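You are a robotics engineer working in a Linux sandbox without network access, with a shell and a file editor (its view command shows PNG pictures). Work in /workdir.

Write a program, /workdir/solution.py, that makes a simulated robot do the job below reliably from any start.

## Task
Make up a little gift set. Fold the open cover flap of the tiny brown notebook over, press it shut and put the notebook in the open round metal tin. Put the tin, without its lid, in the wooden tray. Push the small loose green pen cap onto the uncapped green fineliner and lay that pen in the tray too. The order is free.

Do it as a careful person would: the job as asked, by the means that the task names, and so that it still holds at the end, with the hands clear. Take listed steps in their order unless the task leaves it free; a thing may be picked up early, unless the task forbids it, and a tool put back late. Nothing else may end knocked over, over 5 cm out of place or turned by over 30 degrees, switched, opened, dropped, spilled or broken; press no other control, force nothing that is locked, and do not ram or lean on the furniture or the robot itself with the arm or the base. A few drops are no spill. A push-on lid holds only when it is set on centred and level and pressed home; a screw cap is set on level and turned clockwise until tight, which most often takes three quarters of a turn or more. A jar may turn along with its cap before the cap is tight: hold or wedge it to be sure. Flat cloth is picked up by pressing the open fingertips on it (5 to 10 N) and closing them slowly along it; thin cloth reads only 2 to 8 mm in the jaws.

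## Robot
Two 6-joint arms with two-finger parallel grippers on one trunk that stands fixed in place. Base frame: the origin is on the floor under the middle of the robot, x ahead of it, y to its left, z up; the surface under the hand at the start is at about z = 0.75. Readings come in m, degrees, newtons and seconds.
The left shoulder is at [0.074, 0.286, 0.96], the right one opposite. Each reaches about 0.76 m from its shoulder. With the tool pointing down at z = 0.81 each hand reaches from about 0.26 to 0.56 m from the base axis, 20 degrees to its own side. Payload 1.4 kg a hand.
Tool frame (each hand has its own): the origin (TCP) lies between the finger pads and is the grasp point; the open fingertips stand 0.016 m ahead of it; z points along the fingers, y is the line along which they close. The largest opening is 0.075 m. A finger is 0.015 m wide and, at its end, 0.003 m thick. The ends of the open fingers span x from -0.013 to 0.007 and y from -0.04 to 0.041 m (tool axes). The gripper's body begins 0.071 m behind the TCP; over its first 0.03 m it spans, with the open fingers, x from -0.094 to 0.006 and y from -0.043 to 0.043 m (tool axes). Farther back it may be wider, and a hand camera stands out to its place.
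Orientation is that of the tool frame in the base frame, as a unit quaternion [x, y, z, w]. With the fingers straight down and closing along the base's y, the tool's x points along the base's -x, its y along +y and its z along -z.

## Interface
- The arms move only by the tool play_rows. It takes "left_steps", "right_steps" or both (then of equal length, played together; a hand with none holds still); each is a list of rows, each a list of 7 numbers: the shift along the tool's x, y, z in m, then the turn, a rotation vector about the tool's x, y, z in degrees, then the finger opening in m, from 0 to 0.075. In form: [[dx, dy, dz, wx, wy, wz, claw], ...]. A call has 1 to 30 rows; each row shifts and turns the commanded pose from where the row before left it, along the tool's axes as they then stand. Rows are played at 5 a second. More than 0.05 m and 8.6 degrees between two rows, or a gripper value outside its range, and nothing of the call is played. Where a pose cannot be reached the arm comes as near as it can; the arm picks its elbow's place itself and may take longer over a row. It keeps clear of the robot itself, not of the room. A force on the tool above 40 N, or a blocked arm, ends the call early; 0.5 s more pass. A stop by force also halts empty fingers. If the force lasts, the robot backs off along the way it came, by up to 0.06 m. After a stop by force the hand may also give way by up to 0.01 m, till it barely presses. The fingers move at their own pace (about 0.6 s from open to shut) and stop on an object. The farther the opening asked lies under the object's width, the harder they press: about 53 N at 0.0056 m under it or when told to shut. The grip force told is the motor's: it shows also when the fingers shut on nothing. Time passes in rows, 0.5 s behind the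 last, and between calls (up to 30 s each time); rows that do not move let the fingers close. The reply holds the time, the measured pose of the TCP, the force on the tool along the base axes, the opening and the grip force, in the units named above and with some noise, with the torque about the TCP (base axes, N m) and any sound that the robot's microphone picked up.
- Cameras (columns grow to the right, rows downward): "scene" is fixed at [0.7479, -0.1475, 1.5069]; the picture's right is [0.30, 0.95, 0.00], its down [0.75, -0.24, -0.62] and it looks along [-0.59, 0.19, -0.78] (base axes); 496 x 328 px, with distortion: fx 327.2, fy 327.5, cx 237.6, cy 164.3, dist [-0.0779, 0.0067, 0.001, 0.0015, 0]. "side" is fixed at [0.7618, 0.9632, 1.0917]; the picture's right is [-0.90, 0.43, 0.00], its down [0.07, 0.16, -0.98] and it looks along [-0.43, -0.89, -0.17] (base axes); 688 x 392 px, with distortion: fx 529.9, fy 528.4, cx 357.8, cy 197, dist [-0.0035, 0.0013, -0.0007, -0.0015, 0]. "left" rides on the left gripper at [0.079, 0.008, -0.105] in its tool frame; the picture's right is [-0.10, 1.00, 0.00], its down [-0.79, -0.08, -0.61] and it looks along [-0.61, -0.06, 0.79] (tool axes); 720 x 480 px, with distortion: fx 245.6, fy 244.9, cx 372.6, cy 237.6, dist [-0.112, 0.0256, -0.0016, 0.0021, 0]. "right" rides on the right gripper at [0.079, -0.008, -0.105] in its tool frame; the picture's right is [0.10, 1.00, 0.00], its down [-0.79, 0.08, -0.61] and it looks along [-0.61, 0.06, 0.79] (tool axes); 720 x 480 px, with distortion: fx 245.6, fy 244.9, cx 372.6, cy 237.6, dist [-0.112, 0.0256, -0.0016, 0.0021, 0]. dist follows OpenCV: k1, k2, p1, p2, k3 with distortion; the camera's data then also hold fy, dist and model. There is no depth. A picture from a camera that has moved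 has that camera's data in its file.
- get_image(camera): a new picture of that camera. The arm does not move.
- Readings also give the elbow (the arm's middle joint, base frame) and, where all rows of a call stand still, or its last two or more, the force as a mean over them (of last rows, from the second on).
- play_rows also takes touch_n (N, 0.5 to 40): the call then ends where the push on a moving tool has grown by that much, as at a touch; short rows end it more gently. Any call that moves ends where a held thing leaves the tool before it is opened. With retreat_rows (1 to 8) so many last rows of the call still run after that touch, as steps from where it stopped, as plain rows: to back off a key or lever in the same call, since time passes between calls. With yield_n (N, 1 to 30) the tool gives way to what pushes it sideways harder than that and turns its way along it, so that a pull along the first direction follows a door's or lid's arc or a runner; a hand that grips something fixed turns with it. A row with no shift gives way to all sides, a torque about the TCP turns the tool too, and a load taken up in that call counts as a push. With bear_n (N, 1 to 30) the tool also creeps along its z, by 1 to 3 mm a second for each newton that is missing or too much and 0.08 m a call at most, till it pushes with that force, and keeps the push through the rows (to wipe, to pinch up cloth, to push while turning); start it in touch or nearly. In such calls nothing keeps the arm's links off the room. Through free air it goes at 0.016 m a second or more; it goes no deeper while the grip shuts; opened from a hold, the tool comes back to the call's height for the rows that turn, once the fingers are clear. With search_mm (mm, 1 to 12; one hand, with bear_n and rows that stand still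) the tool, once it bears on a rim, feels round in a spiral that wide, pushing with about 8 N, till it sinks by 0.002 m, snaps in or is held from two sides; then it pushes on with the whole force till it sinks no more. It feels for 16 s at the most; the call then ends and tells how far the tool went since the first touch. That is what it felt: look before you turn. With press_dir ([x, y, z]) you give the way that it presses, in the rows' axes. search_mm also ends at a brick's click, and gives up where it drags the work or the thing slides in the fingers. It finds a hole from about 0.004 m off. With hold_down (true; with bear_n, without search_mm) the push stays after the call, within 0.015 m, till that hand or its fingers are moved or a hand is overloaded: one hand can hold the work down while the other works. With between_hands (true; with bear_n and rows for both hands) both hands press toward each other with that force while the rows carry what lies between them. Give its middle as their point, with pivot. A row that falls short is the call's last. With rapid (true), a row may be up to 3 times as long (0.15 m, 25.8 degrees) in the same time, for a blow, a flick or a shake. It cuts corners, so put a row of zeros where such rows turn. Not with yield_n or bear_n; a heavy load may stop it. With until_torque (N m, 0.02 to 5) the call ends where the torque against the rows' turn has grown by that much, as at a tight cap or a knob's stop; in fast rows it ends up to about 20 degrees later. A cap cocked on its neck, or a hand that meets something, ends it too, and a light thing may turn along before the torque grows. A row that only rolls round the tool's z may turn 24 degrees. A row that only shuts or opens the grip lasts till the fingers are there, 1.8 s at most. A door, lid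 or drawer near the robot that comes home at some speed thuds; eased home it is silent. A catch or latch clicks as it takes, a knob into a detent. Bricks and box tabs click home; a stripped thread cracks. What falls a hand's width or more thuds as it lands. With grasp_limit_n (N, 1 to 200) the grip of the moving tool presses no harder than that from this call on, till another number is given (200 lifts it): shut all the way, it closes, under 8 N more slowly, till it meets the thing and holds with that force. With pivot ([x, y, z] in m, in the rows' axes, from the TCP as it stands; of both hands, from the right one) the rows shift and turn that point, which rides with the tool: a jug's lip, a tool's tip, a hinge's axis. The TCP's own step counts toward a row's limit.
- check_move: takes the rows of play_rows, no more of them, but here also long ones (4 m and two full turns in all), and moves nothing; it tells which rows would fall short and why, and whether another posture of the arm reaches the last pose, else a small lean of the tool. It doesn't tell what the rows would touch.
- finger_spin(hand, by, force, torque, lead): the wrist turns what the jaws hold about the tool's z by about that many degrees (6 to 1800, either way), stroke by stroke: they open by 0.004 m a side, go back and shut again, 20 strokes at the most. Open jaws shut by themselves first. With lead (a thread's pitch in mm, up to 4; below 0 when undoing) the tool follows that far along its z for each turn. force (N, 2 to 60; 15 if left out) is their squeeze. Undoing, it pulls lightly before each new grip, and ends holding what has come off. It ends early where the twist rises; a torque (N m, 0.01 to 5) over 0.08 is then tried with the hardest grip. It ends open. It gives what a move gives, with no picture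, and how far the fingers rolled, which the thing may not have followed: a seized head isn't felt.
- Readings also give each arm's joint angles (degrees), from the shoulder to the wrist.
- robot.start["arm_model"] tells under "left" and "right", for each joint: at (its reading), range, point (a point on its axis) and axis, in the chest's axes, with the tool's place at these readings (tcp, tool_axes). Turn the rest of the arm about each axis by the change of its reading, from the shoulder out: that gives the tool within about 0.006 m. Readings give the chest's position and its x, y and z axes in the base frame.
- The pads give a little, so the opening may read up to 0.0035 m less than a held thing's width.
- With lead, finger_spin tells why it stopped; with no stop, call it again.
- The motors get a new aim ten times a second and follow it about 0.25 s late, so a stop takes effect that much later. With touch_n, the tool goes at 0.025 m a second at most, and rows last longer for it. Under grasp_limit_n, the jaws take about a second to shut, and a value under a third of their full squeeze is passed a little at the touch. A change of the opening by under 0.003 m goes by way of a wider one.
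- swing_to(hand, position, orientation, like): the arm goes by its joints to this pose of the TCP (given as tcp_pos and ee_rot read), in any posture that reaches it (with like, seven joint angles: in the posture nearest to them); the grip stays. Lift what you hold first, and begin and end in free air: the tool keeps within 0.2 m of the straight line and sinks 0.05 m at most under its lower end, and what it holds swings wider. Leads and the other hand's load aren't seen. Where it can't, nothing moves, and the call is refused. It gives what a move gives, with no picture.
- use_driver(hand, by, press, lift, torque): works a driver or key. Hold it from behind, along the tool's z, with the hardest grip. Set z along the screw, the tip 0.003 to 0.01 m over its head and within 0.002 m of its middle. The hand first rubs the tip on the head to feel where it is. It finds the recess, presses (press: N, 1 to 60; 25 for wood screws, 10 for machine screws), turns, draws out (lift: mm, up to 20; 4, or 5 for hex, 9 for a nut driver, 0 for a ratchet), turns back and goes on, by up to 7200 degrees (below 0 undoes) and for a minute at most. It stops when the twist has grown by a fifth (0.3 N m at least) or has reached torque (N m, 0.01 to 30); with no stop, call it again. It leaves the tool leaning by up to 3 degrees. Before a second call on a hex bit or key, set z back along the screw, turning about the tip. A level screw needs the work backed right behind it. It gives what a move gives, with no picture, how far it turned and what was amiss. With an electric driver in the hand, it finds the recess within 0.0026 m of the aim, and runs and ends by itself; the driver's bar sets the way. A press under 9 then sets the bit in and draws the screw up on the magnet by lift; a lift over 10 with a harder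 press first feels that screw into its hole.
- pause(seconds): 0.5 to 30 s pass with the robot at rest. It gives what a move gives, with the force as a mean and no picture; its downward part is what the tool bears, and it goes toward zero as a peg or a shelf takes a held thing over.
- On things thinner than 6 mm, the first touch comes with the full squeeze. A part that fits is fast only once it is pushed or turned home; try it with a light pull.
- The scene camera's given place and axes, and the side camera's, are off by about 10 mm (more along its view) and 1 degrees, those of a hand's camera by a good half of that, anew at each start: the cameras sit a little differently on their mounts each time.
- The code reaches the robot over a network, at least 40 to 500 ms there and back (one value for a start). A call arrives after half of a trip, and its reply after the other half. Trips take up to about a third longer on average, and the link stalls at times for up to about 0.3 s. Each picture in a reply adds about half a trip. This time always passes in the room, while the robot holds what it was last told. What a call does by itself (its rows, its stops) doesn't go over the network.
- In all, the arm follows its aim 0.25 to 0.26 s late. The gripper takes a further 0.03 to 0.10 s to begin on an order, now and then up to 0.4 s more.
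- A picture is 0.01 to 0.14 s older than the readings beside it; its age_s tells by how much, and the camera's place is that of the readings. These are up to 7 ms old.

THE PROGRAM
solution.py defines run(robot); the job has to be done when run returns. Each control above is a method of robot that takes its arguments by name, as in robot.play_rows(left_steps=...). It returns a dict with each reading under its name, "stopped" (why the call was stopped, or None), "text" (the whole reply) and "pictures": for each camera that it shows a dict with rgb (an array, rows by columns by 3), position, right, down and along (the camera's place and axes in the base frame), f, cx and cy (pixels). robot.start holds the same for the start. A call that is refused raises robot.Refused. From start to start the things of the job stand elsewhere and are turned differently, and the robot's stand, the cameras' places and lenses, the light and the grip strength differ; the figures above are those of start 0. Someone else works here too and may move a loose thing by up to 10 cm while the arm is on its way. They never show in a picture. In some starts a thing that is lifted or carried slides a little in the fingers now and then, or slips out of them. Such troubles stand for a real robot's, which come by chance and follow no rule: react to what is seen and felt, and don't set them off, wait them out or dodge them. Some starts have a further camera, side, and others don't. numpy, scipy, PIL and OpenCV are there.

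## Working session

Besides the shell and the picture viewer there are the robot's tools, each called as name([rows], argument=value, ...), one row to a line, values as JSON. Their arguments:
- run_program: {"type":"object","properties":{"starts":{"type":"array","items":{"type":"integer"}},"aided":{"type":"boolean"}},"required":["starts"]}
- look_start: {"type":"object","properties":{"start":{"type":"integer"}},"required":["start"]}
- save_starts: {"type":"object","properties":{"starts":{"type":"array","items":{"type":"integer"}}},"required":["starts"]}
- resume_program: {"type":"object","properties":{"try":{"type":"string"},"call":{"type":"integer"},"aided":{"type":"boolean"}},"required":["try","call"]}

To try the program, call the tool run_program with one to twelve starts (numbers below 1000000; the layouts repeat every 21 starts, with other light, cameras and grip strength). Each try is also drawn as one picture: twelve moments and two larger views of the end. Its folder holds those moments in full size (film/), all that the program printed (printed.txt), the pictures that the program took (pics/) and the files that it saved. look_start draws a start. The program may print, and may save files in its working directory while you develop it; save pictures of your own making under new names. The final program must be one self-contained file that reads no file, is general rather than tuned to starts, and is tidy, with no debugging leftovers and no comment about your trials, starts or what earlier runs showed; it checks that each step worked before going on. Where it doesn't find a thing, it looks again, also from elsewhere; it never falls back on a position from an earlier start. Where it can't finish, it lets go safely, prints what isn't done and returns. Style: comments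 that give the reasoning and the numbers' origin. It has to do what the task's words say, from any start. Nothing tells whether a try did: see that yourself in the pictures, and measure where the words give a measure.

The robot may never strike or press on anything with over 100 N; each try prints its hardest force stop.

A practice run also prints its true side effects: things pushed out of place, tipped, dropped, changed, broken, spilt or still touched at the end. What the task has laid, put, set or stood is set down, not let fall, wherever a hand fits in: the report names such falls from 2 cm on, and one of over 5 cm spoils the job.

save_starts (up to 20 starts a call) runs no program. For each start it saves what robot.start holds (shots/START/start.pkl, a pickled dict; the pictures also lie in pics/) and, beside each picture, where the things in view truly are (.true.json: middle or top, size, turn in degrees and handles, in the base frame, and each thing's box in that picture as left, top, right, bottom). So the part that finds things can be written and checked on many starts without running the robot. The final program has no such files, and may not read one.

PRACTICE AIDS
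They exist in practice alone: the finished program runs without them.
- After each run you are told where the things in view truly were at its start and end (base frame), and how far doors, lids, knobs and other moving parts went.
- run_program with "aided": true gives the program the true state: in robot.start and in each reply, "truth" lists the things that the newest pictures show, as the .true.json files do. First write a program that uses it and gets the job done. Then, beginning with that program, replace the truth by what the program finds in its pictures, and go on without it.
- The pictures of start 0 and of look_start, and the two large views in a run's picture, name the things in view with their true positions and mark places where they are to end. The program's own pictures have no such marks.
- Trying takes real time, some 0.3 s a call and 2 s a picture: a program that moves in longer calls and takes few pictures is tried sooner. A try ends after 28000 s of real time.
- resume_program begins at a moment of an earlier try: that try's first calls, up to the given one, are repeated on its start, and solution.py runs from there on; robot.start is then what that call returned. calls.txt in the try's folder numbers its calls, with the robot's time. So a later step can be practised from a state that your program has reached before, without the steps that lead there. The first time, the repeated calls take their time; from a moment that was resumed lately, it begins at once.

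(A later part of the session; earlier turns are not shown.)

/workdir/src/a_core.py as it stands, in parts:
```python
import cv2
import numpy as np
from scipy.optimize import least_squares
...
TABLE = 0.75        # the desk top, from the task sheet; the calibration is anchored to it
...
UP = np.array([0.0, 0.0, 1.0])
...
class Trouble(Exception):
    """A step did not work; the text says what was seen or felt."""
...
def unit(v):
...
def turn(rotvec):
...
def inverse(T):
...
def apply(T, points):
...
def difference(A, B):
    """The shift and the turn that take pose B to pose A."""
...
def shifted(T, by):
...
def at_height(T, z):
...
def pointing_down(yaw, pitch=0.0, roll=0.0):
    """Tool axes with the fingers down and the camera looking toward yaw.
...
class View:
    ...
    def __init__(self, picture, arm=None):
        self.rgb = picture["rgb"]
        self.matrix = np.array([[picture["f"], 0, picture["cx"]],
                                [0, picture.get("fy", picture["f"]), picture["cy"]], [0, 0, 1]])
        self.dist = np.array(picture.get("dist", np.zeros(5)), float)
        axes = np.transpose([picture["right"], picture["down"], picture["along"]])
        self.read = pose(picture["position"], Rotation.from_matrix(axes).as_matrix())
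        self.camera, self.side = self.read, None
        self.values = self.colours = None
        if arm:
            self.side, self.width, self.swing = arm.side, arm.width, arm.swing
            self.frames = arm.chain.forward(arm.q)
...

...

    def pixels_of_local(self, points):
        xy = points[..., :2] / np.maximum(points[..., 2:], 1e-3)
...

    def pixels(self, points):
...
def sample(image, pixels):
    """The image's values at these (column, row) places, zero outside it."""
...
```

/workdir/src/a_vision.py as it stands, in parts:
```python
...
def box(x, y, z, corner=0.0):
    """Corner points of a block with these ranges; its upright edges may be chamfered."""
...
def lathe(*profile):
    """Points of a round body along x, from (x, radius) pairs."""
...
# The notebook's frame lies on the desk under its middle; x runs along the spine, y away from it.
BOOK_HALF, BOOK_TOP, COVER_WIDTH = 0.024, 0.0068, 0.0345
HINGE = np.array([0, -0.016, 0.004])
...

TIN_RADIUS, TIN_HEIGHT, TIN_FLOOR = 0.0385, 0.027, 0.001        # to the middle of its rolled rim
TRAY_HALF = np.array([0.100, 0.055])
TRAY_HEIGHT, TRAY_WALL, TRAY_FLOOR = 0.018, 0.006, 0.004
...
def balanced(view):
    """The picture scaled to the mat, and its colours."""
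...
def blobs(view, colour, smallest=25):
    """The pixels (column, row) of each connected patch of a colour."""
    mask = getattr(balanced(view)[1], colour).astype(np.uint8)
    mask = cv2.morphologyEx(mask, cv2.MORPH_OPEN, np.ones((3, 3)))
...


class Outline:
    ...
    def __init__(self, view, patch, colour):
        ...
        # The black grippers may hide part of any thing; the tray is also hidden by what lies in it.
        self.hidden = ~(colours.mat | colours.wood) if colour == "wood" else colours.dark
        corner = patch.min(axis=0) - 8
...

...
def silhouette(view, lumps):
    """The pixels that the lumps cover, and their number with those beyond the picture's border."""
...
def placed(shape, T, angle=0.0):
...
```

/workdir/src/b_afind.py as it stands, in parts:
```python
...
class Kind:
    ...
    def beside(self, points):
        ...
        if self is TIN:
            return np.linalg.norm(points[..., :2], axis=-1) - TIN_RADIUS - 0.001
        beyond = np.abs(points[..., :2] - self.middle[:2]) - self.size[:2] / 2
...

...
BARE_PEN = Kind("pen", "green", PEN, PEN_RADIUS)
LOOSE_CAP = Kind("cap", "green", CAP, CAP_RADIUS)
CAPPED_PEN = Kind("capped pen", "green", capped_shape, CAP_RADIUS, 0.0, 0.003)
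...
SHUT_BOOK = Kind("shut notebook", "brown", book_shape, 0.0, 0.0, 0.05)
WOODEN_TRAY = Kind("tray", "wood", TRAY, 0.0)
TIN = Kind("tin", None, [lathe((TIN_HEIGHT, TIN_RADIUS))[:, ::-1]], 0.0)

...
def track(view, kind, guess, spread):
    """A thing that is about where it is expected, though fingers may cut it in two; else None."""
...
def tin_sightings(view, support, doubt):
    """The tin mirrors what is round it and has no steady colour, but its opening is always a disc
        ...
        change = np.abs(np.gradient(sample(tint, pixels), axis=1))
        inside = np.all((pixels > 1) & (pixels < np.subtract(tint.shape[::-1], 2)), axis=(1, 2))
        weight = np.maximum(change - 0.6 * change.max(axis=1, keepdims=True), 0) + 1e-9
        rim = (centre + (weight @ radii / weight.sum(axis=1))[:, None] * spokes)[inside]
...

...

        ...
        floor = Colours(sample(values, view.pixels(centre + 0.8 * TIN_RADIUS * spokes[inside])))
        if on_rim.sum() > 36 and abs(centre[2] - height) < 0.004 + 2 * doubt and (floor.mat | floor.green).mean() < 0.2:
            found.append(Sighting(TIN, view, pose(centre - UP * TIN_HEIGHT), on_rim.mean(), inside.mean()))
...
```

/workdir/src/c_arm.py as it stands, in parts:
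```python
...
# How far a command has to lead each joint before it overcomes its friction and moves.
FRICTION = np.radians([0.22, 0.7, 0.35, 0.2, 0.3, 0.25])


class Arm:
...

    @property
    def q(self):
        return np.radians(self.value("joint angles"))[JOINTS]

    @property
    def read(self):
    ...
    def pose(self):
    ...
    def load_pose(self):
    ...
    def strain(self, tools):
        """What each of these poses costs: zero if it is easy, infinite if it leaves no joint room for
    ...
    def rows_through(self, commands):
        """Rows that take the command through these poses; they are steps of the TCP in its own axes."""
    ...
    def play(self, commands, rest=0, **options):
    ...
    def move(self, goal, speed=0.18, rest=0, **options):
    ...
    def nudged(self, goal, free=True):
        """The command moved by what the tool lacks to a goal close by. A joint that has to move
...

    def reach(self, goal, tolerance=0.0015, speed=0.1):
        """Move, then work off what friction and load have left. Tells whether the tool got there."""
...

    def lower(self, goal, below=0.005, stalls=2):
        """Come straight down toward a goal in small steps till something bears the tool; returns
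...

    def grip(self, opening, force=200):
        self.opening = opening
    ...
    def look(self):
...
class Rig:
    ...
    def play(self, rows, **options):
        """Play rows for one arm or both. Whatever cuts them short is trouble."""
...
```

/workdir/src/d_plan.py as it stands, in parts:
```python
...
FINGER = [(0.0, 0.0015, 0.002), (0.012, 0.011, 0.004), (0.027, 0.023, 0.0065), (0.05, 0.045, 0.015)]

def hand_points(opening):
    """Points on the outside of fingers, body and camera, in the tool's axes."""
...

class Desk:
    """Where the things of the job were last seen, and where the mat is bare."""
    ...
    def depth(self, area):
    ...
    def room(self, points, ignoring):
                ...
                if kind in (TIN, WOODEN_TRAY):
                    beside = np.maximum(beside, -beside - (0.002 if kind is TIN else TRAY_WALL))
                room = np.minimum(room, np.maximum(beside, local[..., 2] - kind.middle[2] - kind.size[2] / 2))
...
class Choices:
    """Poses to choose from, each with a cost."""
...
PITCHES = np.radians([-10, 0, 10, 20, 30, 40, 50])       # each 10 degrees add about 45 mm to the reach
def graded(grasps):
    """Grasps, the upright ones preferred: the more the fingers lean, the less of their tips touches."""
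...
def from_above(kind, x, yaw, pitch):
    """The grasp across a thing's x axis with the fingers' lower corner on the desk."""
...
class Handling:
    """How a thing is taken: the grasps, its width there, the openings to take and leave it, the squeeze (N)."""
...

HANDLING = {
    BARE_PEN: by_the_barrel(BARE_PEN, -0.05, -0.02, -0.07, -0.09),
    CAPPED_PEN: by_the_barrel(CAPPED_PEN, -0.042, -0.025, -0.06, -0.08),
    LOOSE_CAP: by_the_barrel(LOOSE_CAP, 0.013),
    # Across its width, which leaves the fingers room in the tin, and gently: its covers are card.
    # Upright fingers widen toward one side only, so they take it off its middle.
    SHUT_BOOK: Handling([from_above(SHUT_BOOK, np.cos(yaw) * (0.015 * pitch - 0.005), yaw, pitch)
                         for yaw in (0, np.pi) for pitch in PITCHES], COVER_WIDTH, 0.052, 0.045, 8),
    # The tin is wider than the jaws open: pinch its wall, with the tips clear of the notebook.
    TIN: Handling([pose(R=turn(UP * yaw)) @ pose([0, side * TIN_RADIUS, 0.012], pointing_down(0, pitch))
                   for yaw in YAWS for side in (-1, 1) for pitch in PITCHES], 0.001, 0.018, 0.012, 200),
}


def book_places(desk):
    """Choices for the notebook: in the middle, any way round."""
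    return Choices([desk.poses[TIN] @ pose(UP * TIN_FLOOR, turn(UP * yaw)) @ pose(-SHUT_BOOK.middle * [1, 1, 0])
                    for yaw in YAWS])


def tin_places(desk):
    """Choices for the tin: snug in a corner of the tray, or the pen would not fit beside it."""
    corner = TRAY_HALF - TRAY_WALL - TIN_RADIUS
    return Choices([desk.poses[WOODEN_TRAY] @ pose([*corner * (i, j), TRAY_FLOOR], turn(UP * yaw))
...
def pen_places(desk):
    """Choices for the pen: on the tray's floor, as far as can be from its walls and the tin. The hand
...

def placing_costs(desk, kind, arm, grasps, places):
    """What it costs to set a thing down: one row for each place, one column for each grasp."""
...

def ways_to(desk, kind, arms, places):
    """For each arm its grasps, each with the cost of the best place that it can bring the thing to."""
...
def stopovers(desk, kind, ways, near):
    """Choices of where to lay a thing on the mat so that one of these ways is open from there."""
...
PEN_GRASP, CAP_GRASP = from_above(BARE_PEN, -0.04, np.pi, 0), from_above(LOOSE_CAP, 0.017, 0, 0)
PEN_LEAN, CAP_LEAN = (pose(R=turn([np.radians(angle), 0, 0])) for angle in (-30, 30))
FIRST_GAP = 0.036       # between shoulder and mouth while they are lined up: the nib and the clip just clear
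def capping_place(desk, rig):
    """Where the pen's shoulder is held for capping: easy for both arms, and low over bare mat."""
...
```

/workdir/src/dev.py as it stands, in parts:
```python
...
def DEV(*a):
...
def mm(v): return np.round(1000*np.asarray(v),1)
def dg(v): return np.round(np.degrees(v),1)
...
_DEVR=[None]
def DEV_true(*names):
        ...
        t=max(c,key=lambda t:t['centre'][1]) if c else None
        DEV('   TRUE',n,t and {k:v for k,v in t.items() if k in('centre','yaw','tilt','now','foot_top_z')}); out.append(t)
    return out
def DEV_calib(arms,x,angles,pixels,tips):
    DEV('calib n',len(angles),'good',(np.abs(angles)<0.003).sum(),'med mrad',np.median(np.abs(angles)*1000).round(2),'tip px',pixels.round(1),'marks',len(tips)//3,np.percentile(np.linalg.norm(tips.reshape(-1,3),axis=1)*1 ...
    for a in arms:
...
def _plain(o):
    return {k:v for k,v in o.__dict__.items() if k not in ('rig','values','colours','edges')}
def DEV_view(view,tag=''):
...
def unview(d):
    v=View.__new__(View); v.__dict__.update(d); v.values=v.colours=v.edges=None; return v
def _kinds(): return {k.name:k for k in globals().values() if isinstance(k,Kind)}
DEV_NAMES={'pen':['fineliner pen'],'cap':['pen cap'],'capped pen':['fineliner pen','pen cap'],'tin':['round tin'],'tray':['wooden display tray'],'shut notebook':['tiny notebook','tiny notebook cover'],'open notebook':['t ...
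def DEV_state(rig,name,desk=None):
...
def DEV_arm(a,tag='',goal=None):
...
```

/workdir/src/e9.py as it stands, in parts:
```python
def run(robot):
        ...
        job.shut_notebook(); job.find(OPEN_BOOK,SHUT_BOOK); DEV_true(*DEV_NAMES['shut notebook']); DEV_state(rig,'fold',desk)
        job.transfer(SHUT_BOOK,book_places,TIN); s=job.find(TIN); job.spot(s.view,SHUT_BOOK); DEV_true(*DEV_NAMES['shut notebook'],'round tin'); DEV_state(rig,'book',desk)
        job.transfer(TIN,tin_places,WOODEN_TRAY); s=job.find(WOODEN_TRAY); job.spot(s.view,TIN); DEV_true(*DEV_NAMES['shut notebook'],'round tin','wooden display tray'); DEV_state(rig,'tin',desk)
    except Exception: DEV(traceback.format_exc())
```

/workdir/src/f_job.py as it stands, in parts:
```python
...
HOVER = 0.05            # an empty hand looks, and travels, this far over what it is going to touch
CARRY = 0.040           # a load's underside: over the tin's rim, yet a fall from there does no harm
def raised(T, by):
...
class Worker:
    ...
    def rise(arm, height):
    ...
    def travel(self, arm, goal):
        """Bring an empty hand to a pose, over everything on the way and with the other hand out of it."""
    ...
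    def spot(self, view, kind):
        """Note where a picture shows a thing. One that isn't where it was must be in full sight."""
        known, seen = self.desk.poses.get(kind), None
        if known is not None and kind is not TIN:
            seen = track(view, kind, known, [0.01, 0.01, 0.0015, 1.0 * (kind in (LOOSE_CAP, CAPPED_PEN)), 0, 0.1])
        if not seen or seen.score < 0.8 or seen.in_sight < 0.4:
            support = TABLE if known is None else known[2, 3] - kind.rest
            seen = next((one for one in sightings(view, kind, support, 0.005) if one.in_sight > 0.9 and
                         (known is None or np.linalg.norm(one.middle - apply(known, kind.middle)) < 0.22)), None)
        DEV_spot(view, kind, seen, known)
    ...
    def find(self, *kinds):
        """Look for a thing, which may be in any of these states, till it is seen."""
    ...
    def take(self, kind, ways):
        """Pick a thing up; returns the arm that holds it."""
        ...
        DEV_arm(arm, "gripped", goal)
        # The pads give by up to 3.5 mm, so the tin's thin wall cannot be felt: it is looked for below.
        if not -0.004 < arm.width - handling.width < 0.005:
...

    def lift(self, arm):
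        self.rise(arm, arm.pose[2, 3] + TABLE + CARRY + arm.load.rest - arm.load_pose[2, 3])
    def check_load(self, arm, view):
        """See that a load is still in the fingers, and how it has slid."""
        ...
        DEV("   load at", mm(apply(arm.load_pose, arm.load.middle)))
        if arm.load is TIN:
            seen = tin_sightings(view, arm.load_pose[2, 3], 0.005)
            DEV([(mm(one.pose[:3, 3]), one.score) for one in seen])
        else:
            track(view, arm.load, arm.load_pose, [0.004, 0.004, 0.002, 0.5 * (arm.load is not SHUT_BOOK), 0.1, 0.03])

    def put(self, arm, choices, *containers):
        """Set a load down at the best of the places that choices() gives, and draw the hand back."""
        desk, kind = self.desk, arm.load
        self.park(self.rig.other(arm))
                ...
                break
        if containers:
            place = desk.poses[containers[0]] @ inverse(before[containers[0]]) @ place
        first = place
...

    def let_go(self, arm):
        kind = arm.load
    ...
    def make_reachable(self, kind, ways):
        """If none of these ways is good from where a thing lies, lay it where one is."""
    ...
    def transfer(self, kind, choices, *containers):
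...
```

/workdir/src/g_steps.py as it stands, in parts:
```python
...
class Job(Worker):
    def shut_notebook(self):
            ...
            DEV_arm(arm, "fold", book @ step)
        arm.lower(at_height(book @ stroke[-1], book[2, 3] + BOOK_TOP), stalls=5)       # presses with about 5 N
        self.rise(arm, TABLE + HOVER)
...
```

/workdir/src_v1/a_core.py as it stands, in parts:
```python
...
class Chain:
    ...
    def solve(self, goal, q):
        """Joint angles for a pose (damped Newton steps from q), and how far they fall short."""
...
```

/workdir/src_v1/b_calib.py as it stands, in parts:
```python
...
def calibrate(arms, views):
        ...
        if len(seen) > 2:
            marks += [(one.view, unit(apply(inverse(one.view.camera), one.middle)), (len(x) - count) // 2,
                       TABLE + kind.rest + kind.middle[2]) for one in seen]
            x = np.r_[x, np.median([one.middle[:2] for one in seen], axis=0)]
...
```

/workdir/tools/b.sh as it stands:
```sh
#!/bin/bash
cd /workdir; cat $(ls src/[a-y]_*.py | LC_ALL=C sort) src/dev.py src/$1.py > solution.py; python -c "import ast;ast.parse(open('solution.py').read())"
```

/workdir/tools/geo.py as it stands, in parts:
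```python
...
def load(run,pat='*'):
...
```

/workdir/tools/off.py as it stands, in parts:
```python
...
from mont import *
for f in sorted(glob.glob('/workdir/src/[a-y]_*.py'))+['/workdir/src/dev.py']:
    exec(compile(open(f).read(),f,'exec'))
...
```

View /workdir/v/a.png

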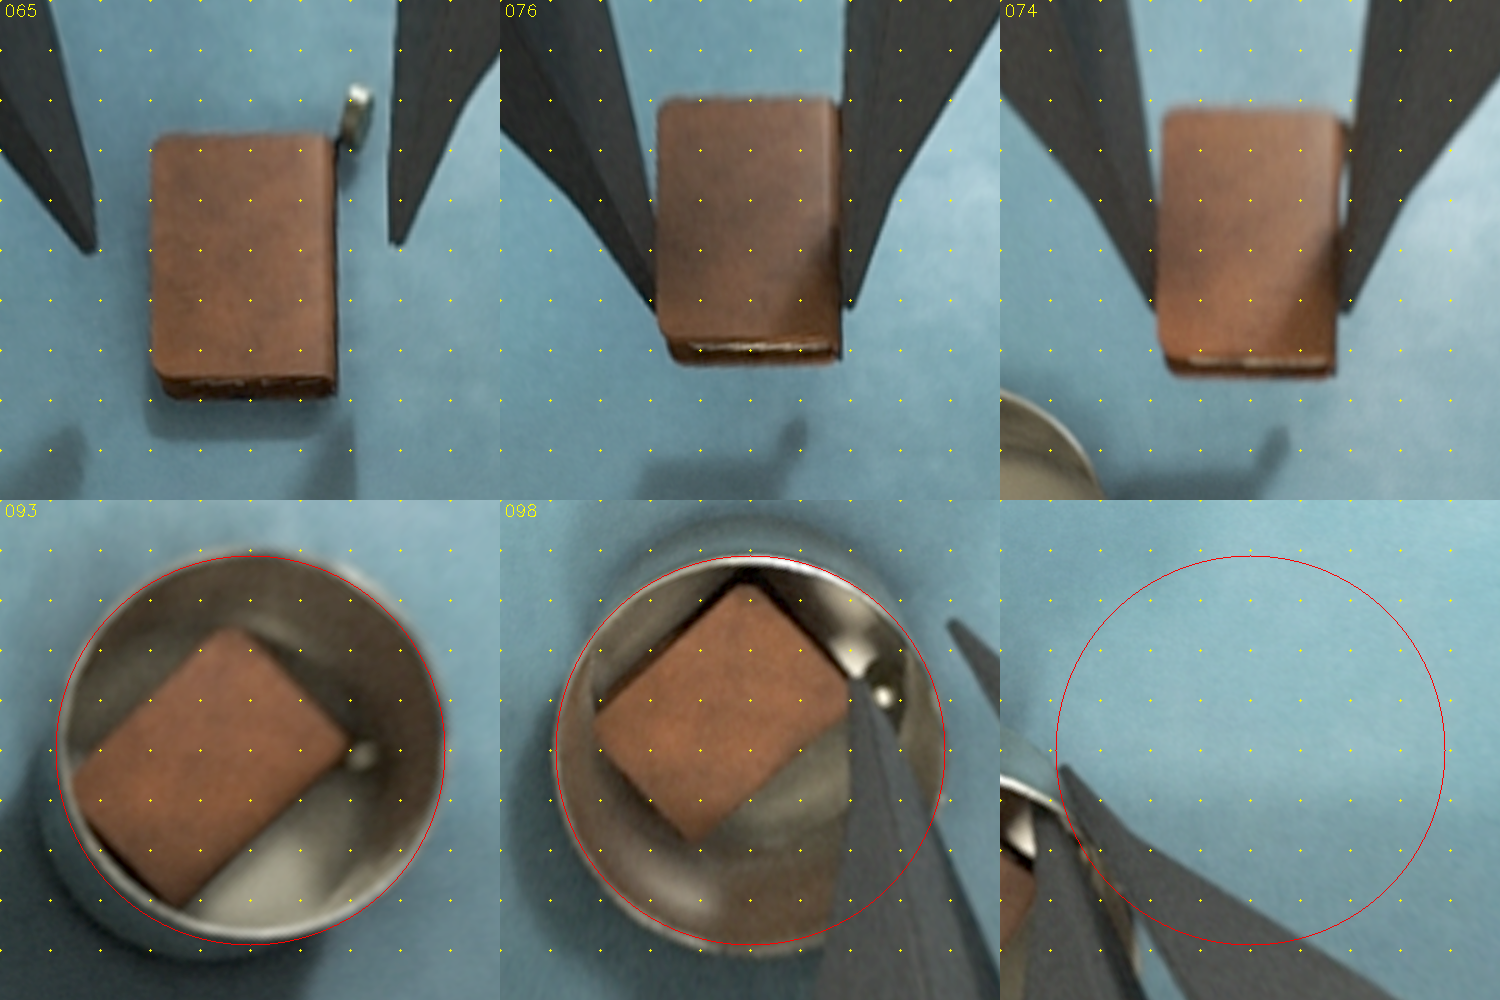

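```bash
cd /workdir && cat > tools/ed.py <<'E'
class F:
    def __init__(s,n): s.p='/workdir/src/'+n+'.py'; s.s=open(s.p).read()
    def r(s,a,b):
        assert s.s.count(a)==1,(s.s.count(a),a); s.s=s.s.replace(a,b); s.w(); return s
    def between(s,a,b,new):
        i=s.s.index(a); j=s.s.index(b,i) if b else len(s.s); s.s=s.s[:i]+new+s.s[j:]; s.w(); return s
    def w(s): open(s.p,'w').write(s.s)
E
python - <<'E'
exec(open('tools/ed.py').read())
f=F('a_core')
f.r("import cv2\n","import copy\n\nimport cv2\n")
f.r('''        self.values = self.colours = None
''','''        self.values = self.colours = None
        self.covered = np.zeros(self.rgb.shape[:2], bool)
''')
f.r('''    def pixels_of_local(self''','''    def behind(self, lumps):
        """The same picture, with the parts that these lumps cover left out."""
        other = copy.copy(self)
        other.covered = cv2.dilate(silhouette(self, lumps)[0].astype(np.uint8), np.ones((11, 11))) > 0
        return other

    def in_frame(self, frame):
        """The same picture, with its places counted in another frame."""
        other = copy.copy(self)
        other.camera = inverse(frame) @ self.camera
        return other

    def pixels_of_local(self''')
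f=F('a_vision')
f.between("BOOK_HALF, BOOK_TOP","TIN_RADIUS, TIN",'''BOOK_HALF, BOOK_TOP = np.array([0.0243, 0.018]), 0.0068
HINGE = np.array([0, -0.016, 0.004])
CHARM = np.array([0.031, -0.022, 0.003])        # a little metal charm dangles from one end of the spine


def book_shape(angle):
    """The notebook with its cover open by this angle."""
    length, width = np.outer(BOOK_HALF, (-1, 1))
    cover = box(length, width, (BOOK_TOP - 0.001, BOOK_TOP), 0.0015)
    return [box(length, width, (0, 0.001), 0.0015), box((-0.0218, 0.0218), (-0.015, 0.015), (0, 0.0055), 0.001),
            (cover - HINGE) @ turn([angle, 0, 0]).T + HINGE]


''')
f.between("TIN_RADIUS, TIN","TRAY_HALF =","TIN_RADIUS, TIN_HEIGHT, TIN_WALL, TIN_FLOOR = 0.039, 0.027, 0.004, 0.004\n")
f.r('''    mask = getattr(balanced(view)[1], colour).astype(np.uint8)''','''    mask = (getattr(balanced(view)[1], colour) & ~view.covered).astype(np.uint8)''')
f.r('''self.hidden = ~(colours.mat | colours.wood) if colour == "wood" else colours.dark''','''self.hidden = view.covered | (~(colours.mat | colours.wood) if colour == "wood" else colours.dark)''')
f=F('b_afind')
f.r("[lathe((TIN_HEIGHT, TIN_RADIUS))[:, ::-1]]","[lathe((0, TIN_RADIUS), (TIN_HEIGHT, TIN_RADIUS))[:, ::-1]]")
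f.r("- TIN_RADIUS - 0.001","- TIN_RADIUS")
f.r('''        inside = np.all((pixels > 1) & (pixels < np.subtract(tint.shape[::-1], 2)), axis=(1, 2))
''','''        inside = sample(1 - view.covered.astype(np.float32), pixels[:, 8:-8]).min(axis=1) > 0.9
''')
f.r("on_rim.sum() > 36","on_rim.sum() > max(22, len(rim) / 2)")
f.r('''    @property
    def middle(self):
        return apply(self.pose, self.kind.middle)
''','''    @property
    def middle(self):
        return apply(self.pose, self.kind.middle)
''')
f=F('b_calib')
f.r('''            marks += [(one.view, unit(apply(inverse(one.view.camera), one.middle)), (len(x) - count) // 2,
                       TABLE + kind.rest + kind.middle[2]) for one in seen]''','''            mark = UP * TIN_HEIGHT if kind is TIN else kind.middle       # the tin is seen by its rim
            marks += [(one.view, unit(apply(inverse(one.view.camera) @ one.pose, mark)), (len(x) - count) // 2,
                       TABLE + kind.rest + mark[2]) for one in seen]''')
f=F('c_arm')
f.r('''FRICTION = np.radians([0.22, 0.7, 0.35, 0.2, 0.3, 0.25])
''','''FRICTION = np.radians([0.22, 0.7, 0.35, 0.2, 0.3, 0.25])
STIFFNESS = 400     # N per m that a command lies under the tool; sideways it is about half of that
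''')
f.between("    def lower(self","    def grip(",'''    def lower(self, goal, below=0.005, press=1.6):
        """Come straight down toward a goal in small steps till something bears the tool with this
        force; returns how far over the goal that was. The force reading is too rough for this, but
        the arm is a soft spring: it falls behind its command by more than it did in free air."""
        free_lag = most_lag = 0.011     # what friction alone can cause
        moving = True
        for _ in range(40):
            height = self.pose[2, 3]
            if height < goal[2, 3] - below:
                break
            step = np.clip(moving * (height - goal[2, 3]) / 3, 0.003, 0.008)
            self.play([self.nudged(at_height(goal, height - step), moving)])
            DEV_arm(self, "lower", goal)
            moving, lag = self.pose[2, 3] < height - 0.4 * step, (self.read - self.command)[2, 3]
            if moving:
                free_lag = min(lag, most_lag)
            elif lag > (free_lag if height < goal[2, 3] + 0.006 else most_lag) + press / STIFFNESS:
                break
        return self.pose[2, 3] - goal[2, 3]

''')
f=F('d_plan')
f.between("def hand_points","class Desk",'''def fingers(opening):
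    """The two fingers as lumps, in the tool's axes."""
    return [np.array([(x, side * (opening / 2 + y), -height) for height, back, thickness in FINGER
                      for x in (0.007, -back) for y in (0, thickness)]) for side in (-1, 1)]


def hand_points(opening):
    """Points on the outside of fingers, body and camera, in the tool's axes."""
    return np.vstack([*fingers(opening), box((-0.094, 0.006), (-0.05, 0.05), [-0.087]),
                      box((0.065, 0.092), (-0.02, 0.02), [-0.11])])


''')
f.r("(0.002 if kind is TIN else TRAY_WALL)","(TIN_WALL if kind is TIN else TRAY_WALL)")
f.between("    # Across its width","def tin_places",'''    # Across its width, which leaves the fingers room in the tin, and gently: its covers are card.
    # Upright fingers widen toward one side only, so they take it beside what will be the tin's middle.
    SHUT_BOOK: Handling([from_above(SHUT_BOOK, BOOK_CENTRE[0] + np.cos(yaw) * (0.015 * pitch - 0.005), yaw, pitch)
                         for yaw in (0, np.pi) for pitch in PITCHES], 2 * BOOK_HALF[1], 0.054, 0.047, 10),
    # The tin is wider than the jaws open: pinch its wall, with the tips clear of the notebook.
    TIN: Handling([pose(R=turn(UP * yaw)) @ pose([0, side * (TIN_RADIUS - TIN_WALL / 2), 0.015], pointing_down(0, pitch))
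                   for yaw in YAWS for side in (-1, 1) for pitch in PITCHES], TIN_WALL, 0.019, 0.014, 200),
}


def book_places(desk):
    """Choices for the notebook: in the middle of the tin, any way round."""
    return Choices([desk.poses[TIN] @ pose(UP * TIN_FLOOR, turn(UP * yaw)) @ pose(-BOOK_CENTRE) for yaw in YAWS])


''')
f.r('''HANDLING = {
''','''# With its charm the notebook spans 68 mm along one diagonal, and the tin is 71 mm wide inside.
# So it goes in tilted, with the plain corner of that diagonal first.
DIAGONAL = unit(CHARM * [1, 1, 0])
BOOK_CENTRE = 0.0035 * DIAGONAL
BOOK_TILT = turn(np.radians(15) * np.cross(DIAGONAL, UP))

HANDLING = {
''')
f.between("def placing_costs","def ways_to",'''def way_in(desk, kind, place):
    """The poses through which a thing goes to its place in the tin or the tray. The first is at the
    height at which it is carried, and from the one before the last it is lowered till it stands."""
    if kind is SHUT_BOOK:       # its low corner draws the light tin along, which leaves all the play to the charm
        return [place @ pose(along * DIAGONAL + UP * height, R) for along, height, R in (
            (0.005, 0.038, BOOK_TILT), (0.005, 0.022, BOOK_TILT), (-0.004, 0.020, BOOK_TILT),
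            (-0.004, 0.012, np.eye(3)), (-0.004, 0.0, np.eye(3)))]
    if kind is TIN:             # down well clear of the tray's walls, then close over its floor into the corner
        tray = desk.poses[WOODEN_TRAY]
        outward = tray[:3, :3] @ (np.sign(apply(inverse(tray), place[:3, 3])) * [1, 1, 0])
        return [shifted(place, along * outward + UP * height)
                for along, height in ((-0.01, 0.03), (-0.01, 0.007), (0.003, 0.007), (0.002, 0.0))]
    return [shifted(place, UP * 0.033), place]


def placing_costs(desk, kind, arm, grasps, places):
    """What it costs to set a thing down: one row for each place, one column for each grasp."""
    cost = places.costs[:, None] + desk.cost(arm, places.poses[:, None] @ grasps, HANDLING[kind].width + 0.005, kind)
    return cost + arm.strain(places.poses[:, None] @ pose(R=BOOK_TILT) @ grasps) if kind is SHUT_BOOK else cost


''')
f=F('f_job')
f.r('''        known, seen = self.desk.poses.get(kind), None
''','''        known, seen = self.desk.poses.get(kind), None
        if kind in (TIN, WOODEN_TRAY):      # the notebook, and the tin as a mirror, look like the tray
            lying = {one: T for one, T in self.desk.poses.items() if kind is WOODEN_TRAY and one in (TIN, SHUT_BOOK)}
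            held = {arm.load: arm.load_pose for arm in self.rig.arms if arm.load}
            view = view.behind(placed(fingers(view.width), view.tool)
                               + [lump for one, T in (lying | held).items() for lump in placed(one.shape, T)])
''')
f.between("        # The pads give by","    def lift(",'''        if not -0.003 < arm.width - handling.width < 0.005:
            raise Trouble(f"the fingers closed to {1000 * arm.width:.0f} mm, not on the {kind.name}")
        # The fingers have centred the thing between them; along them it is where it lay.
        lack = (arm.pose[:3, 3] - goal[:3, 3]) * [1, 1, kind is TIN]
        arm.load, arm.grasp = kind, grasp @ pose(lack @ goal[:3, :3] * [1, 0, 1])
        self.lift(arm)
        self.check_load(arm, arm.look())
        return arm

''')
f.between("        if arm.load is TIN:\n            seen","    def put(",'''        if arm.load is TIN:
            seen = tin_sightings(view.behind(placed(fingers(view.width), view.tool)), arm.load_pose[2, 3], 0.005)
            DEV([(mm(one.middle), one.score) for one in seen])
        else:
            seen = track(view.in_frame(view.tool), arm.load, inverse(arm.grasp), [0.004, 0.001, 0.001, 0.7 * (arm.load in (LOOSE_CAP, CAPPED_PEN)), 0.03, 0.02])
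            if seen:
                DEV("   slid", mm(seen.middle - apply(inverse(arm.grasp), arm.load.middle)))

''')
f.between("        if containers:\n            place = desk","    def let_go",'''        way = [at_height(place, TABLE + CARRY + kind.rest), place]
        if containers:
            way = way_in(desk, kind, desk.poses[containers[0]] @ inverse(before[containers[0]]) @ place)
        arm.reach(way[0] @ arm.grasp)
        for step in way[1:-1]:
            arm.move(step @ arm.grasp, 0.02)
            DEV_arm(arm, "way", step @ arm.grasp); arm.look(); DEV_true(*DEV_NAMES[kind.name], *DEV_NAMES[containers[0].name])
        short = arm.lower(way[-1] @ arm.grasp)
        DEV_arm(arm, "down", way[-1] @ arm.grasp); arm.look(); DEV_true(*DEV_NAMES[kind.name])
        if short > 0.009:
            raise Trouble(f"the {kind.name} met something {1000 * short:.0f} mm over its place")
        self.let_go(arm)

''')
f=F('g_steps')
f.r("stalls=5)       # presses with about 5 N","press=5)")
f.s=f.s.rstrip()+'''

    def press_cover(self):
        desk = self.desk
        presses = graded([pose([0, 0.005, BOOK_TOP], pointing_down(yaw, pitch)) @ pose([-0.003, 0, 0])
                          for yaw in YAWS for pitch in PITCHES])
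        tools = desk.poses[SHUT_BOOK] @ presses.poses
        costs = {arm: presses.costs + desk.cost(arm, tools, 0.0, SHUT_BOOK) + effort(arm, tools) for arm in self.rig.arms}
        arm = min(costs, key=lambda arm: costs[arm].min())
        goal = tools[costs[arm].argmin()]
        arm.opening = 0.0
        self.travel(arm, raised(goal, HOVER))
        self.spot(arm.look(), SHUT_BOOK); DEV_true(*DEV_NAMES["shut notebook"])
        arm.reach(raised(goal, 0.02), 0.003)
        short = arm.lower(goal, press=4)
        DEV_arm(arm, "pressed", goal)
        self.rise(arm, TABLE + HOVER + 0.01)

    def line_up(self):
        """Measure with both cameras how pen and cap lie in the fingers."""
        views = [arm.look() for arm in self.rig.arms]
        for arm, marks in ((self.rig.right, (-0.03, 0.02)), (self.rig.left, (0.0, 0.025))):
            guess = arm.load_pose
            seen = [track(view, arm.load, guess, [0.004, 0.004, 0.004, 0.5 * (arm.load is LOOSE_CAP), 0.05, 0.05])
                    for view in views]
            if not all(seen):
                raise Trouble(f"the {arm.load.name} is not to be seen in the {arm.side} hand")
            near, far = (crossing(seen, [x, 0, 0]) for x in marks)
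            axis = unit(far - near)
            arm.grasp = inverse(aimed(guess, near - marks[0] * axis, axis)) @ arm.pose

    def cap_pen(self):
        rig, desk, left, right = self.rig, self.desk, self.rig.left, self.rig.right
        ways = {BARE_PEN: lambda: {right: Choices(PEN_GRASP)}, LOOSE_CAP: lambda: {left: Choices(CAP_GRASP)}}
        for kind in (BARE_PEN, LOOSE_CAP):
            self.make_reachable(kind, ways[kind])
        place = capping_place(desk, rig)
        self.take(BARE_PEN, ways[BARE_PEN])
        waiting = place @ PEN_LEAN @ right.grasp        # a hand's length and a half from where the left one will work
        right.move(shifted(waiting, [0, min(-0.06, desk.poses[LOOSE_CAP][1, 3] - 0.3 - waiting[1, 3]), 0]), 0.1)
        self.take(LOOSE_CAP, ways[LOOSE_CAP])
        left.move(place @ pose([FIRST_GAP + 0.02, -0.05, 0]) @ CAP_LEAN @ left.grasp, 0.1)
        right.reach(place @ PEN_LEAN @ right.grasp, 0.003)
        left.reach(place @ pose([FIRST_GAP + 0.004, 0, 0]) @ CAP_LEAN @ left.grasp, 0.003)

        def offset():
            return apply(inverse(right.load_pose), left.load_pose[:3, 3])

        def cap_at(gap):
            pen = right.load_pose
            return aimed(place @ CAP_LEAN, apply(pen, [gap, 0, 0]), pen[:3, 0]) @ left.grasp

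        def lead(arm):
            return abs((arm.command - arm.read)[:3, 3] @ place[:3, 0])

        def DEV_rel(tag):
            DEV(f'[{_DEVR[0].n}]', tag, mm(offset()), dg((inverse(right.load_pose) @ left.load_pose)[1:3, 0]), 'FL', (left.force @ place[:3, :3]).round(1), 'lead', mm((left.command - left.read)[:3, 3] @ place[:3, :3]), mm((right.command - right.read)[:3, 3] @ place[:3, :3]), 'pen', mm(apply(inverse(place), right.load_pose[:3, 3])))

        for _ in range(5):
            self.line_up()
            DEV_rel("measured")
            if np.linalg.norm(offset()[1:]) < 0.0012:
                break
            left.reach(cap_at(FIRST_GAP), 0.001)
        rig.sounds = ""
        for _ in range(30):
            gap = offset()[0]
            if gap < 0.003 or lead(left) > 0.02:
                break
            left.play([left.nudged(cap_at(gap - 0.003), gap > 0.015)])
            DEV_rel("slide")
        if offset()[0] > 0.009:
            raise Trouble("the cap did not slide over the nib")
        for _ in range(30):
            if "snap" in rig.sounds or min(lead(left), lead(right)) > 0.075:
                break
            gap = offset()[0]
            left.grasp = inverse(cap_at(gap) @ inverse(left.grasp)) @ left.pose
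            goals = {right: place @ pose([0.004, 0, 0]) @ PEN_LEAN, left: place @ pose([gap - 0.004, 0, 0]) @ CAP_LEAN}
            rig.play({arm: arm.rows_through([arm.nudged(goals[arm] @ arm.grasp, False)]) for arm in rig.arms})
            DEV_rel("push")
        rig.play({arm: arm.rows_through(arm.easing()) for arm in rig.arms})
        DEV_rel("eased"); right.look(); DEV_true(*DEV_NAMES["capped pen"])
        left.load, right.load = None, CAPPED_PEN
        del desk.poses[BARE_PEN], desk.poses[LOOSE_CAP]
        left.grip(0.04)
        left.move(left.pose @ pose([-0.02, 0, -0.05]), 0.05)
        for view in (left.look(), right.look()):
            for kind in (BARE_PEN, CAPPED_PEN):
                track(view, kind, right.load_pose @ pose(R=turn([1.2, 0, 0])), [0.004, 0.004, 0.004, 0.7, 0.05, 0.05])
        left.move(shifted(left.pose, [0, 0.1, 0.02]))
        onward = ways_to(desk, CAPPED_PEN, rig.arms, pen_places(desk))
        places = stopovers(desk, CAPPED_PEN, onward, apply(place, CAPPED_PEN.middle))
        self.put(right, lambda: places)


def effort(arm, tools):
    """A small cost for the way from where the hand is, so that the nearer of two equal choices wins."""
    return np.linalg.norm((tools - arm.pose) * [0.5, 0.5, 0.5, 5], axis=(-1, -2))


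def aimed(T, origin, axis):
    """The pose with this origin and x axis that is least turned from T."""
    normal = np.cross(T[:3, 0], axis)
    return pose(origin, turn(unit(normal) * np.arctan2(np.linalg.norm(normal), T[:3, 0] @ axis)) @ T[:3, :3])


def crossing(seen, point):
    """Where the rays to one point of a thing meet. One camera alone is unsure of the depth."""
    origins = [one.view.camera[:3, 3] for one in seen]
    rays = [unit(apply(one.pose, point) - origin) for one, origin in zip(seen, origins)]
    across = [np.eye(3) - np.outer(ray, ray) for ray in rays]
    return np.linalg.solve(sum(across), sum(A @ origin for A, origin in zip(across, origins)))


'''; f.w()
f=F('c_arm')
f.r('''    def reach(self, goal''','''    def easing(self):
        """Commands that take a push off the tool, a little at a time."""
        back = difference(self.read, self.command)
        return [pose(self.command[:3, 3] + share * back[:3], turn(share * back[3:]) @ self.command[:3, :3])
                for share in np.arange(1, 9) / 8]

    def reach(self, goal''')
f=F('dev')
f.r("('rig','values','colours','edges')","('rig','values','colours','edges','covered')")
f.r("v.values=v.colours=v.edges=None; return v","v.values=v.colours=v.edges=None; v.covered=np.zeros(v.rgb.shape[:2],bool); return v")
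f.r("'shut notebook':['tiny notebook','tiny notebook cover']","'shut notebook':['tiny notebook','tiny notebook cover','tiny notebook charm']")
f.between("        DEV('   TRUE',n","def DEV_calib","""        out.append(t)
    DEV('   TRUE',*[f"{n.split()[-1]} "+('-' if not t else f"{t['now']}" if 'now' in t else f"{mm(t['centre']).astype(int)} y{t.get('yaw')} t{t.get('tilt')} f{t['foot_top_z'][0]}") for n,t in zip(names,out)])
    return out
""")
f=F('e9')
f.r("    except Exception","""        job.cap_pen(); DEV_state(rig,'cap',desk)
        job.transfer(CAPPED_PEN,pen_places,WOODEN_TRAY,TIN); s=job.find(WOODEN_TRAY); job.spot(s.view,TIN); job.spot(s.view,CAPPED_PEN); job.spot(s.view,SHUT_BOOK); DEV_true(*DEV_NAMES['capped pen'],'round tin','wooden display tray'); DEV_state(rig,'pen',desk)
    except Exception""")
f.r("book_places,TIN);","book_places,TIN); job.press_cover();")
E
tools/b.sh e9
```

```text
(no output)
```

run_program(starts=[3,11,13], aided=true)

```text
start 3: the program ran to its end; ended at 238 s after 133 calls; force stops 0; side effects: none; picture: runs/016_start3/film.png
truly, at the start (base frame, m): tiny notebook cover middle [0.37, -0.113, 0.764], turned to 131.4 degrees (shut 0.0, open 180.0); tiny notebook middle [0.37, -0.084, 0.753], turned -90.0 degrees; round tin middle [0.263, 0.035, 0.764], turned 101.0 degrees; wooden display tray middle [0.515, 0.129, 0.759], turned 91.0 degrees; fineliner pen middle [0.269, 0.13, 0.755], turned -90.0 degrees; pen cap middle [0.341, 0.191, 0.756], turned -45.0 degrees; eighth tiny notebook leaf middle [0.37, -0.084, 0.756], turned to 0.0 degrees (shut 0.0, open 180.0); tiny notebook charm middle [0.401, -0.106, 0.755], turned to 0.0 degrees (shut -70.0, open 70.0); pen cap middle [0.575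, -0.206, 0.756], turned -123.0 degrees; pen cap middle [0.578, -0.225, 0.756], turned -134.0 degrees; art brush middle [0.63, 0.2, 0.755], turned -90.0 degrees; fineliner pen middle [0.584, -0.247, 0.755], turned 45.0 degrees; pen cap middle [0.583, -0.266, 0.756], turned -150.0 degrees; twelfth tiny sketchbook leaf middle [0.555, -0.337, 0.759], turned to 6.8 degrees (shut 0.0, open 180.0); eleventh tiny sketchbook leaf middle [0.554, -0.337, 0.758], turned to 4.7 degrees (shut 0.0, open 180.0); tiny sketchbook middle [0.555, -0.336, 0.753], turned -89.0 degrees
truly, at the end (base frame, m): tiny notebook cover middle [0.256, 0.044, 0.763], turned to 0.0 degrees (shut 0.0, open 180.0); tiny notebook middle [0.257, 0.044, 0.759], turned -57.0 degrees; round tin middle [0.261, 0.042, 0.764], turned 102.0 degrees; wooden display tray middle [0.515, 0.129, 0.759], turned 91.0 degrees; fineliner pen middle [0.269, 0.13, 0.755], turned -90.0 degrees; eighth tiny notebook leaf middle [0.256, 0.043, 0.762], turned to -0.0 degrees (shut 0.0, open 180.0); tiny notebook charm middle [0.292, 0.042, 0.759], turned to -53.8 degrees (shut -70.0, open 70.0); pen cap middle [0.341, 0.191, 0.756], turned -45.0 degrees; thirteenth tiny sketchbook leaf middle [0.555, -0.36, 0.769], turned to 111.0 degrees (shut 0.0, open 180.0); fourteenth tiny sketchbook leaf middle [0.555, -0.362, 0.768], turned to 114.0 degrees (shut 0.0, open 180.0); tiny sketchbook cover middle [0.555, -0.365, 0.766], turned to 126.2 degrees (shut 0.0, open 180.0); twelfth tiny sketchbook leaf middle [0.555, -0.337, 0.759], turned to 6.8 degrees (shut 0.0, open 180.0); eleventh tiny sketchbook leaf middle [0.554, -0.337, 0.758], turned to 4.7 degrees (shut 0.0, open 180.0); tenth tiny sketchbook leaf middle [0.555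, -0.337, 0.757], turned to 3.2 degrees (shut 0.0, open 180.0); ninth tiny sketchbook leaf middle [0.555, -0.337, 0.757], turned to 2.2 degrees (shut 0.0, open 180.0); eighth tiny sketchbook leaf middle [0.554, -0.337, 0.756], turned to 1.2 degrees (shut 0.0, open 180.0)
truly, parts that move: tiny notebook cover turns from 0 (shut) to 180 (open) degrees: 131.4 at the start, -0 to 131.4 on the way, 0 at the end; eighth tiny notebook leaf turns from 0 (shut) to 180 (open) degrees: 0 at the start, 0 to 0 on the way, -0 at the end; tiny notebook charm turns from -70 (shut) to 70 (open) degrees: 0 at the start, -70 to 2.3 on the way, -53.8 at the end; twelfth tiny sketchbook leaf turns from 0 (shut) to 180 (open) degrees: 6.8 at the start, 6.8 to 6.8 on the way, 6.8 at the end; eleventh tiny sketchbook leaf turns from 0 (shut) to 180 (open) degrees: 4.7 at the start, 4.7 to 4.7 on the way, 4.7 at the end; thirteenth tiny sketchbook leaf turns from 0 (shut) to 180 (open) degrees: 111 at the start, 111 to 111 on the way, 111 at the end; tiny sketchbook cover turns from 0 (shut) to 180 (open) degrees: 126.2 at the start, 126.2 to 126.2 on the way, 126.2 at the end; tenth tiny sketchbook leaf turns from 0 (shut) to 180 (open) degrees: 3.2 at the start, 3.2 to 3.2 on the way, 3.2 at the end

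start 11: the program ran to its end; ended at 499 s after 250 calls; force stops 0; side effects: none; picture: runs/016_start11/film.png
truly, at the start (base frame, m): tiny notebook cover middle [0.52, -0.163, 0.764], turned to 131.4 degrees (shut 0.0, open 180.0); tiny notebook middle [0.52, -0.134, 0.753], turned -90.0 degrees; round tin middle [0.416, -0.046, 0.764], turned -53.0 degrees; wooden display tray middle [0.618, 0.114, 0.759], turned -112.0 degrees; fineliner pen middle [0.419, 0.08, 0.755], turned -90.0 degrees; pen cap middle [0.491, 0.141, 0.756], turned -45.0 degrees; eighth tiny notebook leaf middle [0.52, -0.134, 0.756], turned to 0.0 degrees (shut 0.0, open 180.0)
truly, at the end (base frame, m): tiny notebook cover middle [0.524, -0.119, 0.771], turned to 75.4 degrees (shut 0.0, open 180.0); tiny notebook middle [0.526, -0.104, 0.753], turned -93.0 degrees; round tin middle [0.416, -0.046, 0.764], turned -53.0 degrees; wooden display tray middle [0.618, 0.114, 0.759], turned -112.0 degrees; fineliner pen middle [0.419, 0.08, 0.755], turned -90.0 degrees; tiny notebook charm middle [0.555, -0.128, 0.755], turned to 0.0 degrees (shut -70.0, open 70.0); eighth tiny notebook leaf middle [0.525, -0.104, 0.756], turned to -0.0 degrees (shut 0.0, open 180.0); pen cap middle [0.725, -0.256, 0.756], turned -123.0 degrees; pen cap middle [0.728, -0.275, 0.756], turned -134.0 degrees; fineliner pen middle [0.734, -0.297, 0.755], turned 45.0 degrees; pen cap middle [0.733, -0.316, 0.756], turned -150.0 degrees; twelfth tiny sketchbook leaf middle [0.705, -0.387, 0.759], turned to 6.8 degrees (shut 0.0, open 180.0); eleventh tiny sketchbook leaf middle [0.704, -0.387, 0.758], turned to 4.7 degrees (shut 0.0, open 180.0); tenth tiny sketchbook leaf middle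 [0.705, -0.387, 0.757], turned to 3.2 degrees (shut 0.0, open 180.0); ninth tiny sketchbook leaf middle [0.705, -0.387, 0.757], turned to 2.2 degrees (shut 0.0, open 180.0); eighth tiny sketchbook leaf middle [0.704, -0.387, 0.756], turned to 1.2 degrees (shut 0.0, open 180.0)
truly, parts that move: tiny notebook cover turns from 0 (shut) to 180 (open) degrees: 131.4 at the start, 75.4 to 131.4 on the way, 75.4 at the end; eighth tiny notebook leaf turns from 0 (shut) to 180 (open) degrees: 0 at the start, 0 to 0 on the way, -0 at the end; tiny notebook charm turns from -70 (shut) to 70 (open) degrees: 0 at the start, 0 to 0 on the way, 0 at the end; thirteenth tiny sketchbook leaf turns from 0 (shut) to 180 (open) degrees: 111 at the start, 111 to 111 on the way, 111 at the end; fifth tiny notebook leaf turns from 0 (shut) to 180 (open) degrees: 0 at the start, 0 to 0 on the way, -0 at the end; third tiny notebook leaf turns from 0 (shut) to 180 (open) degrees: 0 at the start, 0 to 0 on the way, -0 at the end; twelfth tiny sketchbook leaf turns from 0 (shut) to 180 (open) degrees: 6.8 at the start, 6.8 to 6.8 on the way, 6.8 at the end; eleventh tiny sketchbook leaf turns from 0 (shut) to 180 (open) degrees: 4.7 at the start, 4.7 to 4.7 on the way, 4.7 at the end

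start 13: the program ran to its end; ended at 196 s after 129 calls; force stops 0; side effects: none; picture: runs/016_start13/film.png
truly, at the start (base frame, m): tiny notebook cover middle [0.32, -0.163, 0.764], turned to 131.4 degrees (shut 0.0, open 180.0); tiny notebook middle [0.32, -0.134, 0.753], turned -90.0 degrees; round tin middle [0.266, -0.045, 0.764], turned -142.0 degrees; wooden display tray middle [0.492, 0.07, 0.759], turned -91.0 degrees; fineliner pen middle [0.219, 0.08, 0.755], turned -90.0 degrees; pen cap middle [0.291, 0.141, 0.756], turned -45.0 degrees; eighth tiny notebook leaf middle [0.32, -0.134, 0.756], turned to 0.0 degrees (shut 0.0, open 180.0); tiny notebook charm middle [0.351, -0.156, 0.755], turned to 0.0 degrees (shut -70.0, open 70.0); pen cap middle [0.525, -0.256, 0.756], turned -123.0 degrees; pen cap middle [0.528, -0.275, 0.756], turned -134.0 degrees; fineliner pen middle [0.534, -0.297, 0.755], turned 45.0 degrees; pen cap middle [0.533, -0.316, 0.756], turned -150.0 degrees; art brush middle [0.58, 0.15, 0.755], turned -90.0 degrees; twelfth tiny sketchbook leaf middle [0.505, -0.387, 0.759], turned to 6.8 degrees (shut 0.0, open 180.0); eleventh tiny sketchbook leaf middle [0.504, -0.387, 0.758], turned to 4.7 degrees (shut 0.0, open 180.0); tenth tiny sketchbook leaf middle [0.505, -0.387, 0.757], turned to 3.2 degrees (shut 0.0, open 180.0)
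truly, at the end (base frame, m): tiny notebook cover middle [0.259, -0.043, 0.763], turned to -0.0 degrees (shut 0.0, open 180.0); tiny notebook middle [0.259, -0.044, 0.759], turned -89.0 degrees; round tin middle [0.264, -0.046, 0.764], turned -142.0 degrees; wooden display tray middle [0.492, 0.07, 0.759], turned -91.0 degrees; fineliner pen middle [0.219, 0.08, 0.755], turned -90.0 degrees; eighth tiny notebook leaf middle [0.258, -0.044, 0.762], turned to -0.0 degrees (shut 0.0, open 180.0); tiny notebook charm middle [0.288, -0.064, 0.759], turned to -51.9 degrees (shut -70.0, open 70.0); pen cap middle [0.291, 0.141, 0.756], turned -45.0 degrees; thirteenth tiny sketchbook leaf middle [0.505, -0.41, 0.769], turned to 111.0 degrees (shut 0.0, open 180.0); fourteenth tiny sketchbook leaf middle [0.505, -0.412, 0.768], turned to 114.0 degrees (shut 0.0, open 180.0); tiny sketchbook cover middle [0.505, -0.415, 0.766], turned to 126.2 degrees (shut 0.0, open 180.0); twelfth tiny sketchbook leaf middle [0.505, -0.387, 0.759], turned to 6.8 degrees (shut 0.0, open 180.0); eleventh tiny sketchbook leaf middle [0.504, -0.387, 0.758], turned to 4.7 degrees (shut 0.0, open 180.0); tenth tiny sketchbook leaf middle [0.505, -0.387, 0.757], turned to 3.2 degrees (shut 0.0, open 180.0); ninth tiny sketchbook leaf middle [0.505, -0.387, 0.757], turned to 2.2 degrees (shut 0.0, open 180.0); eighth tiny sketchbook leaf middle [0.504, -0.387, 0.756], turned to 1.2 degrees (shut 0.0, open 180.0)
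truly, parts that move: tiny notebook cover turns from 0 (shut) to 180 (open) degrees: 131.4 at the start, -0 to 131.4 on the way, -0 at the end; eighth tiny notebook leaf turns from 0 (shut) to 180 (open) degrees: 0 at the start, 0 to 0 on the way, -0 at the end; tiny notebook charm turns from -70 (shut) to 70 (open) degrees: 0 at the start, -70 to 4.2 on the way, -51.9 at the end; twelfth tiny sketchbook leaf turns from 0 (shut) to 180 (open) degrees: 6.8 at the start, 6.8 to 6.8 on the way, 6.8 at the end; eleventh tiny sketchbook leaf turns from 0 (shut) to 180 (open) degrees: 4.7 at the start, 4.7 to 4.7 on the way, 4.7 at the end; tenth tiny sketchbook leaf turns from 0 (shut) to 180 (open) degrees: 3.2 at the start, 3.2 to 3.2 on the way, 3.2 at the end; thirteenth tiny sketchbook leaf turns from 0 (shut) to 180 (open) degrees: 111 at the start, 111 to 111 on the way, 111 at the end; tiny sketchbook cover turns from 0 (shut) to 180 (open) degrees: 126.2 at the start, 126.2 to 126.2 on the way, 126.2 at the end
```

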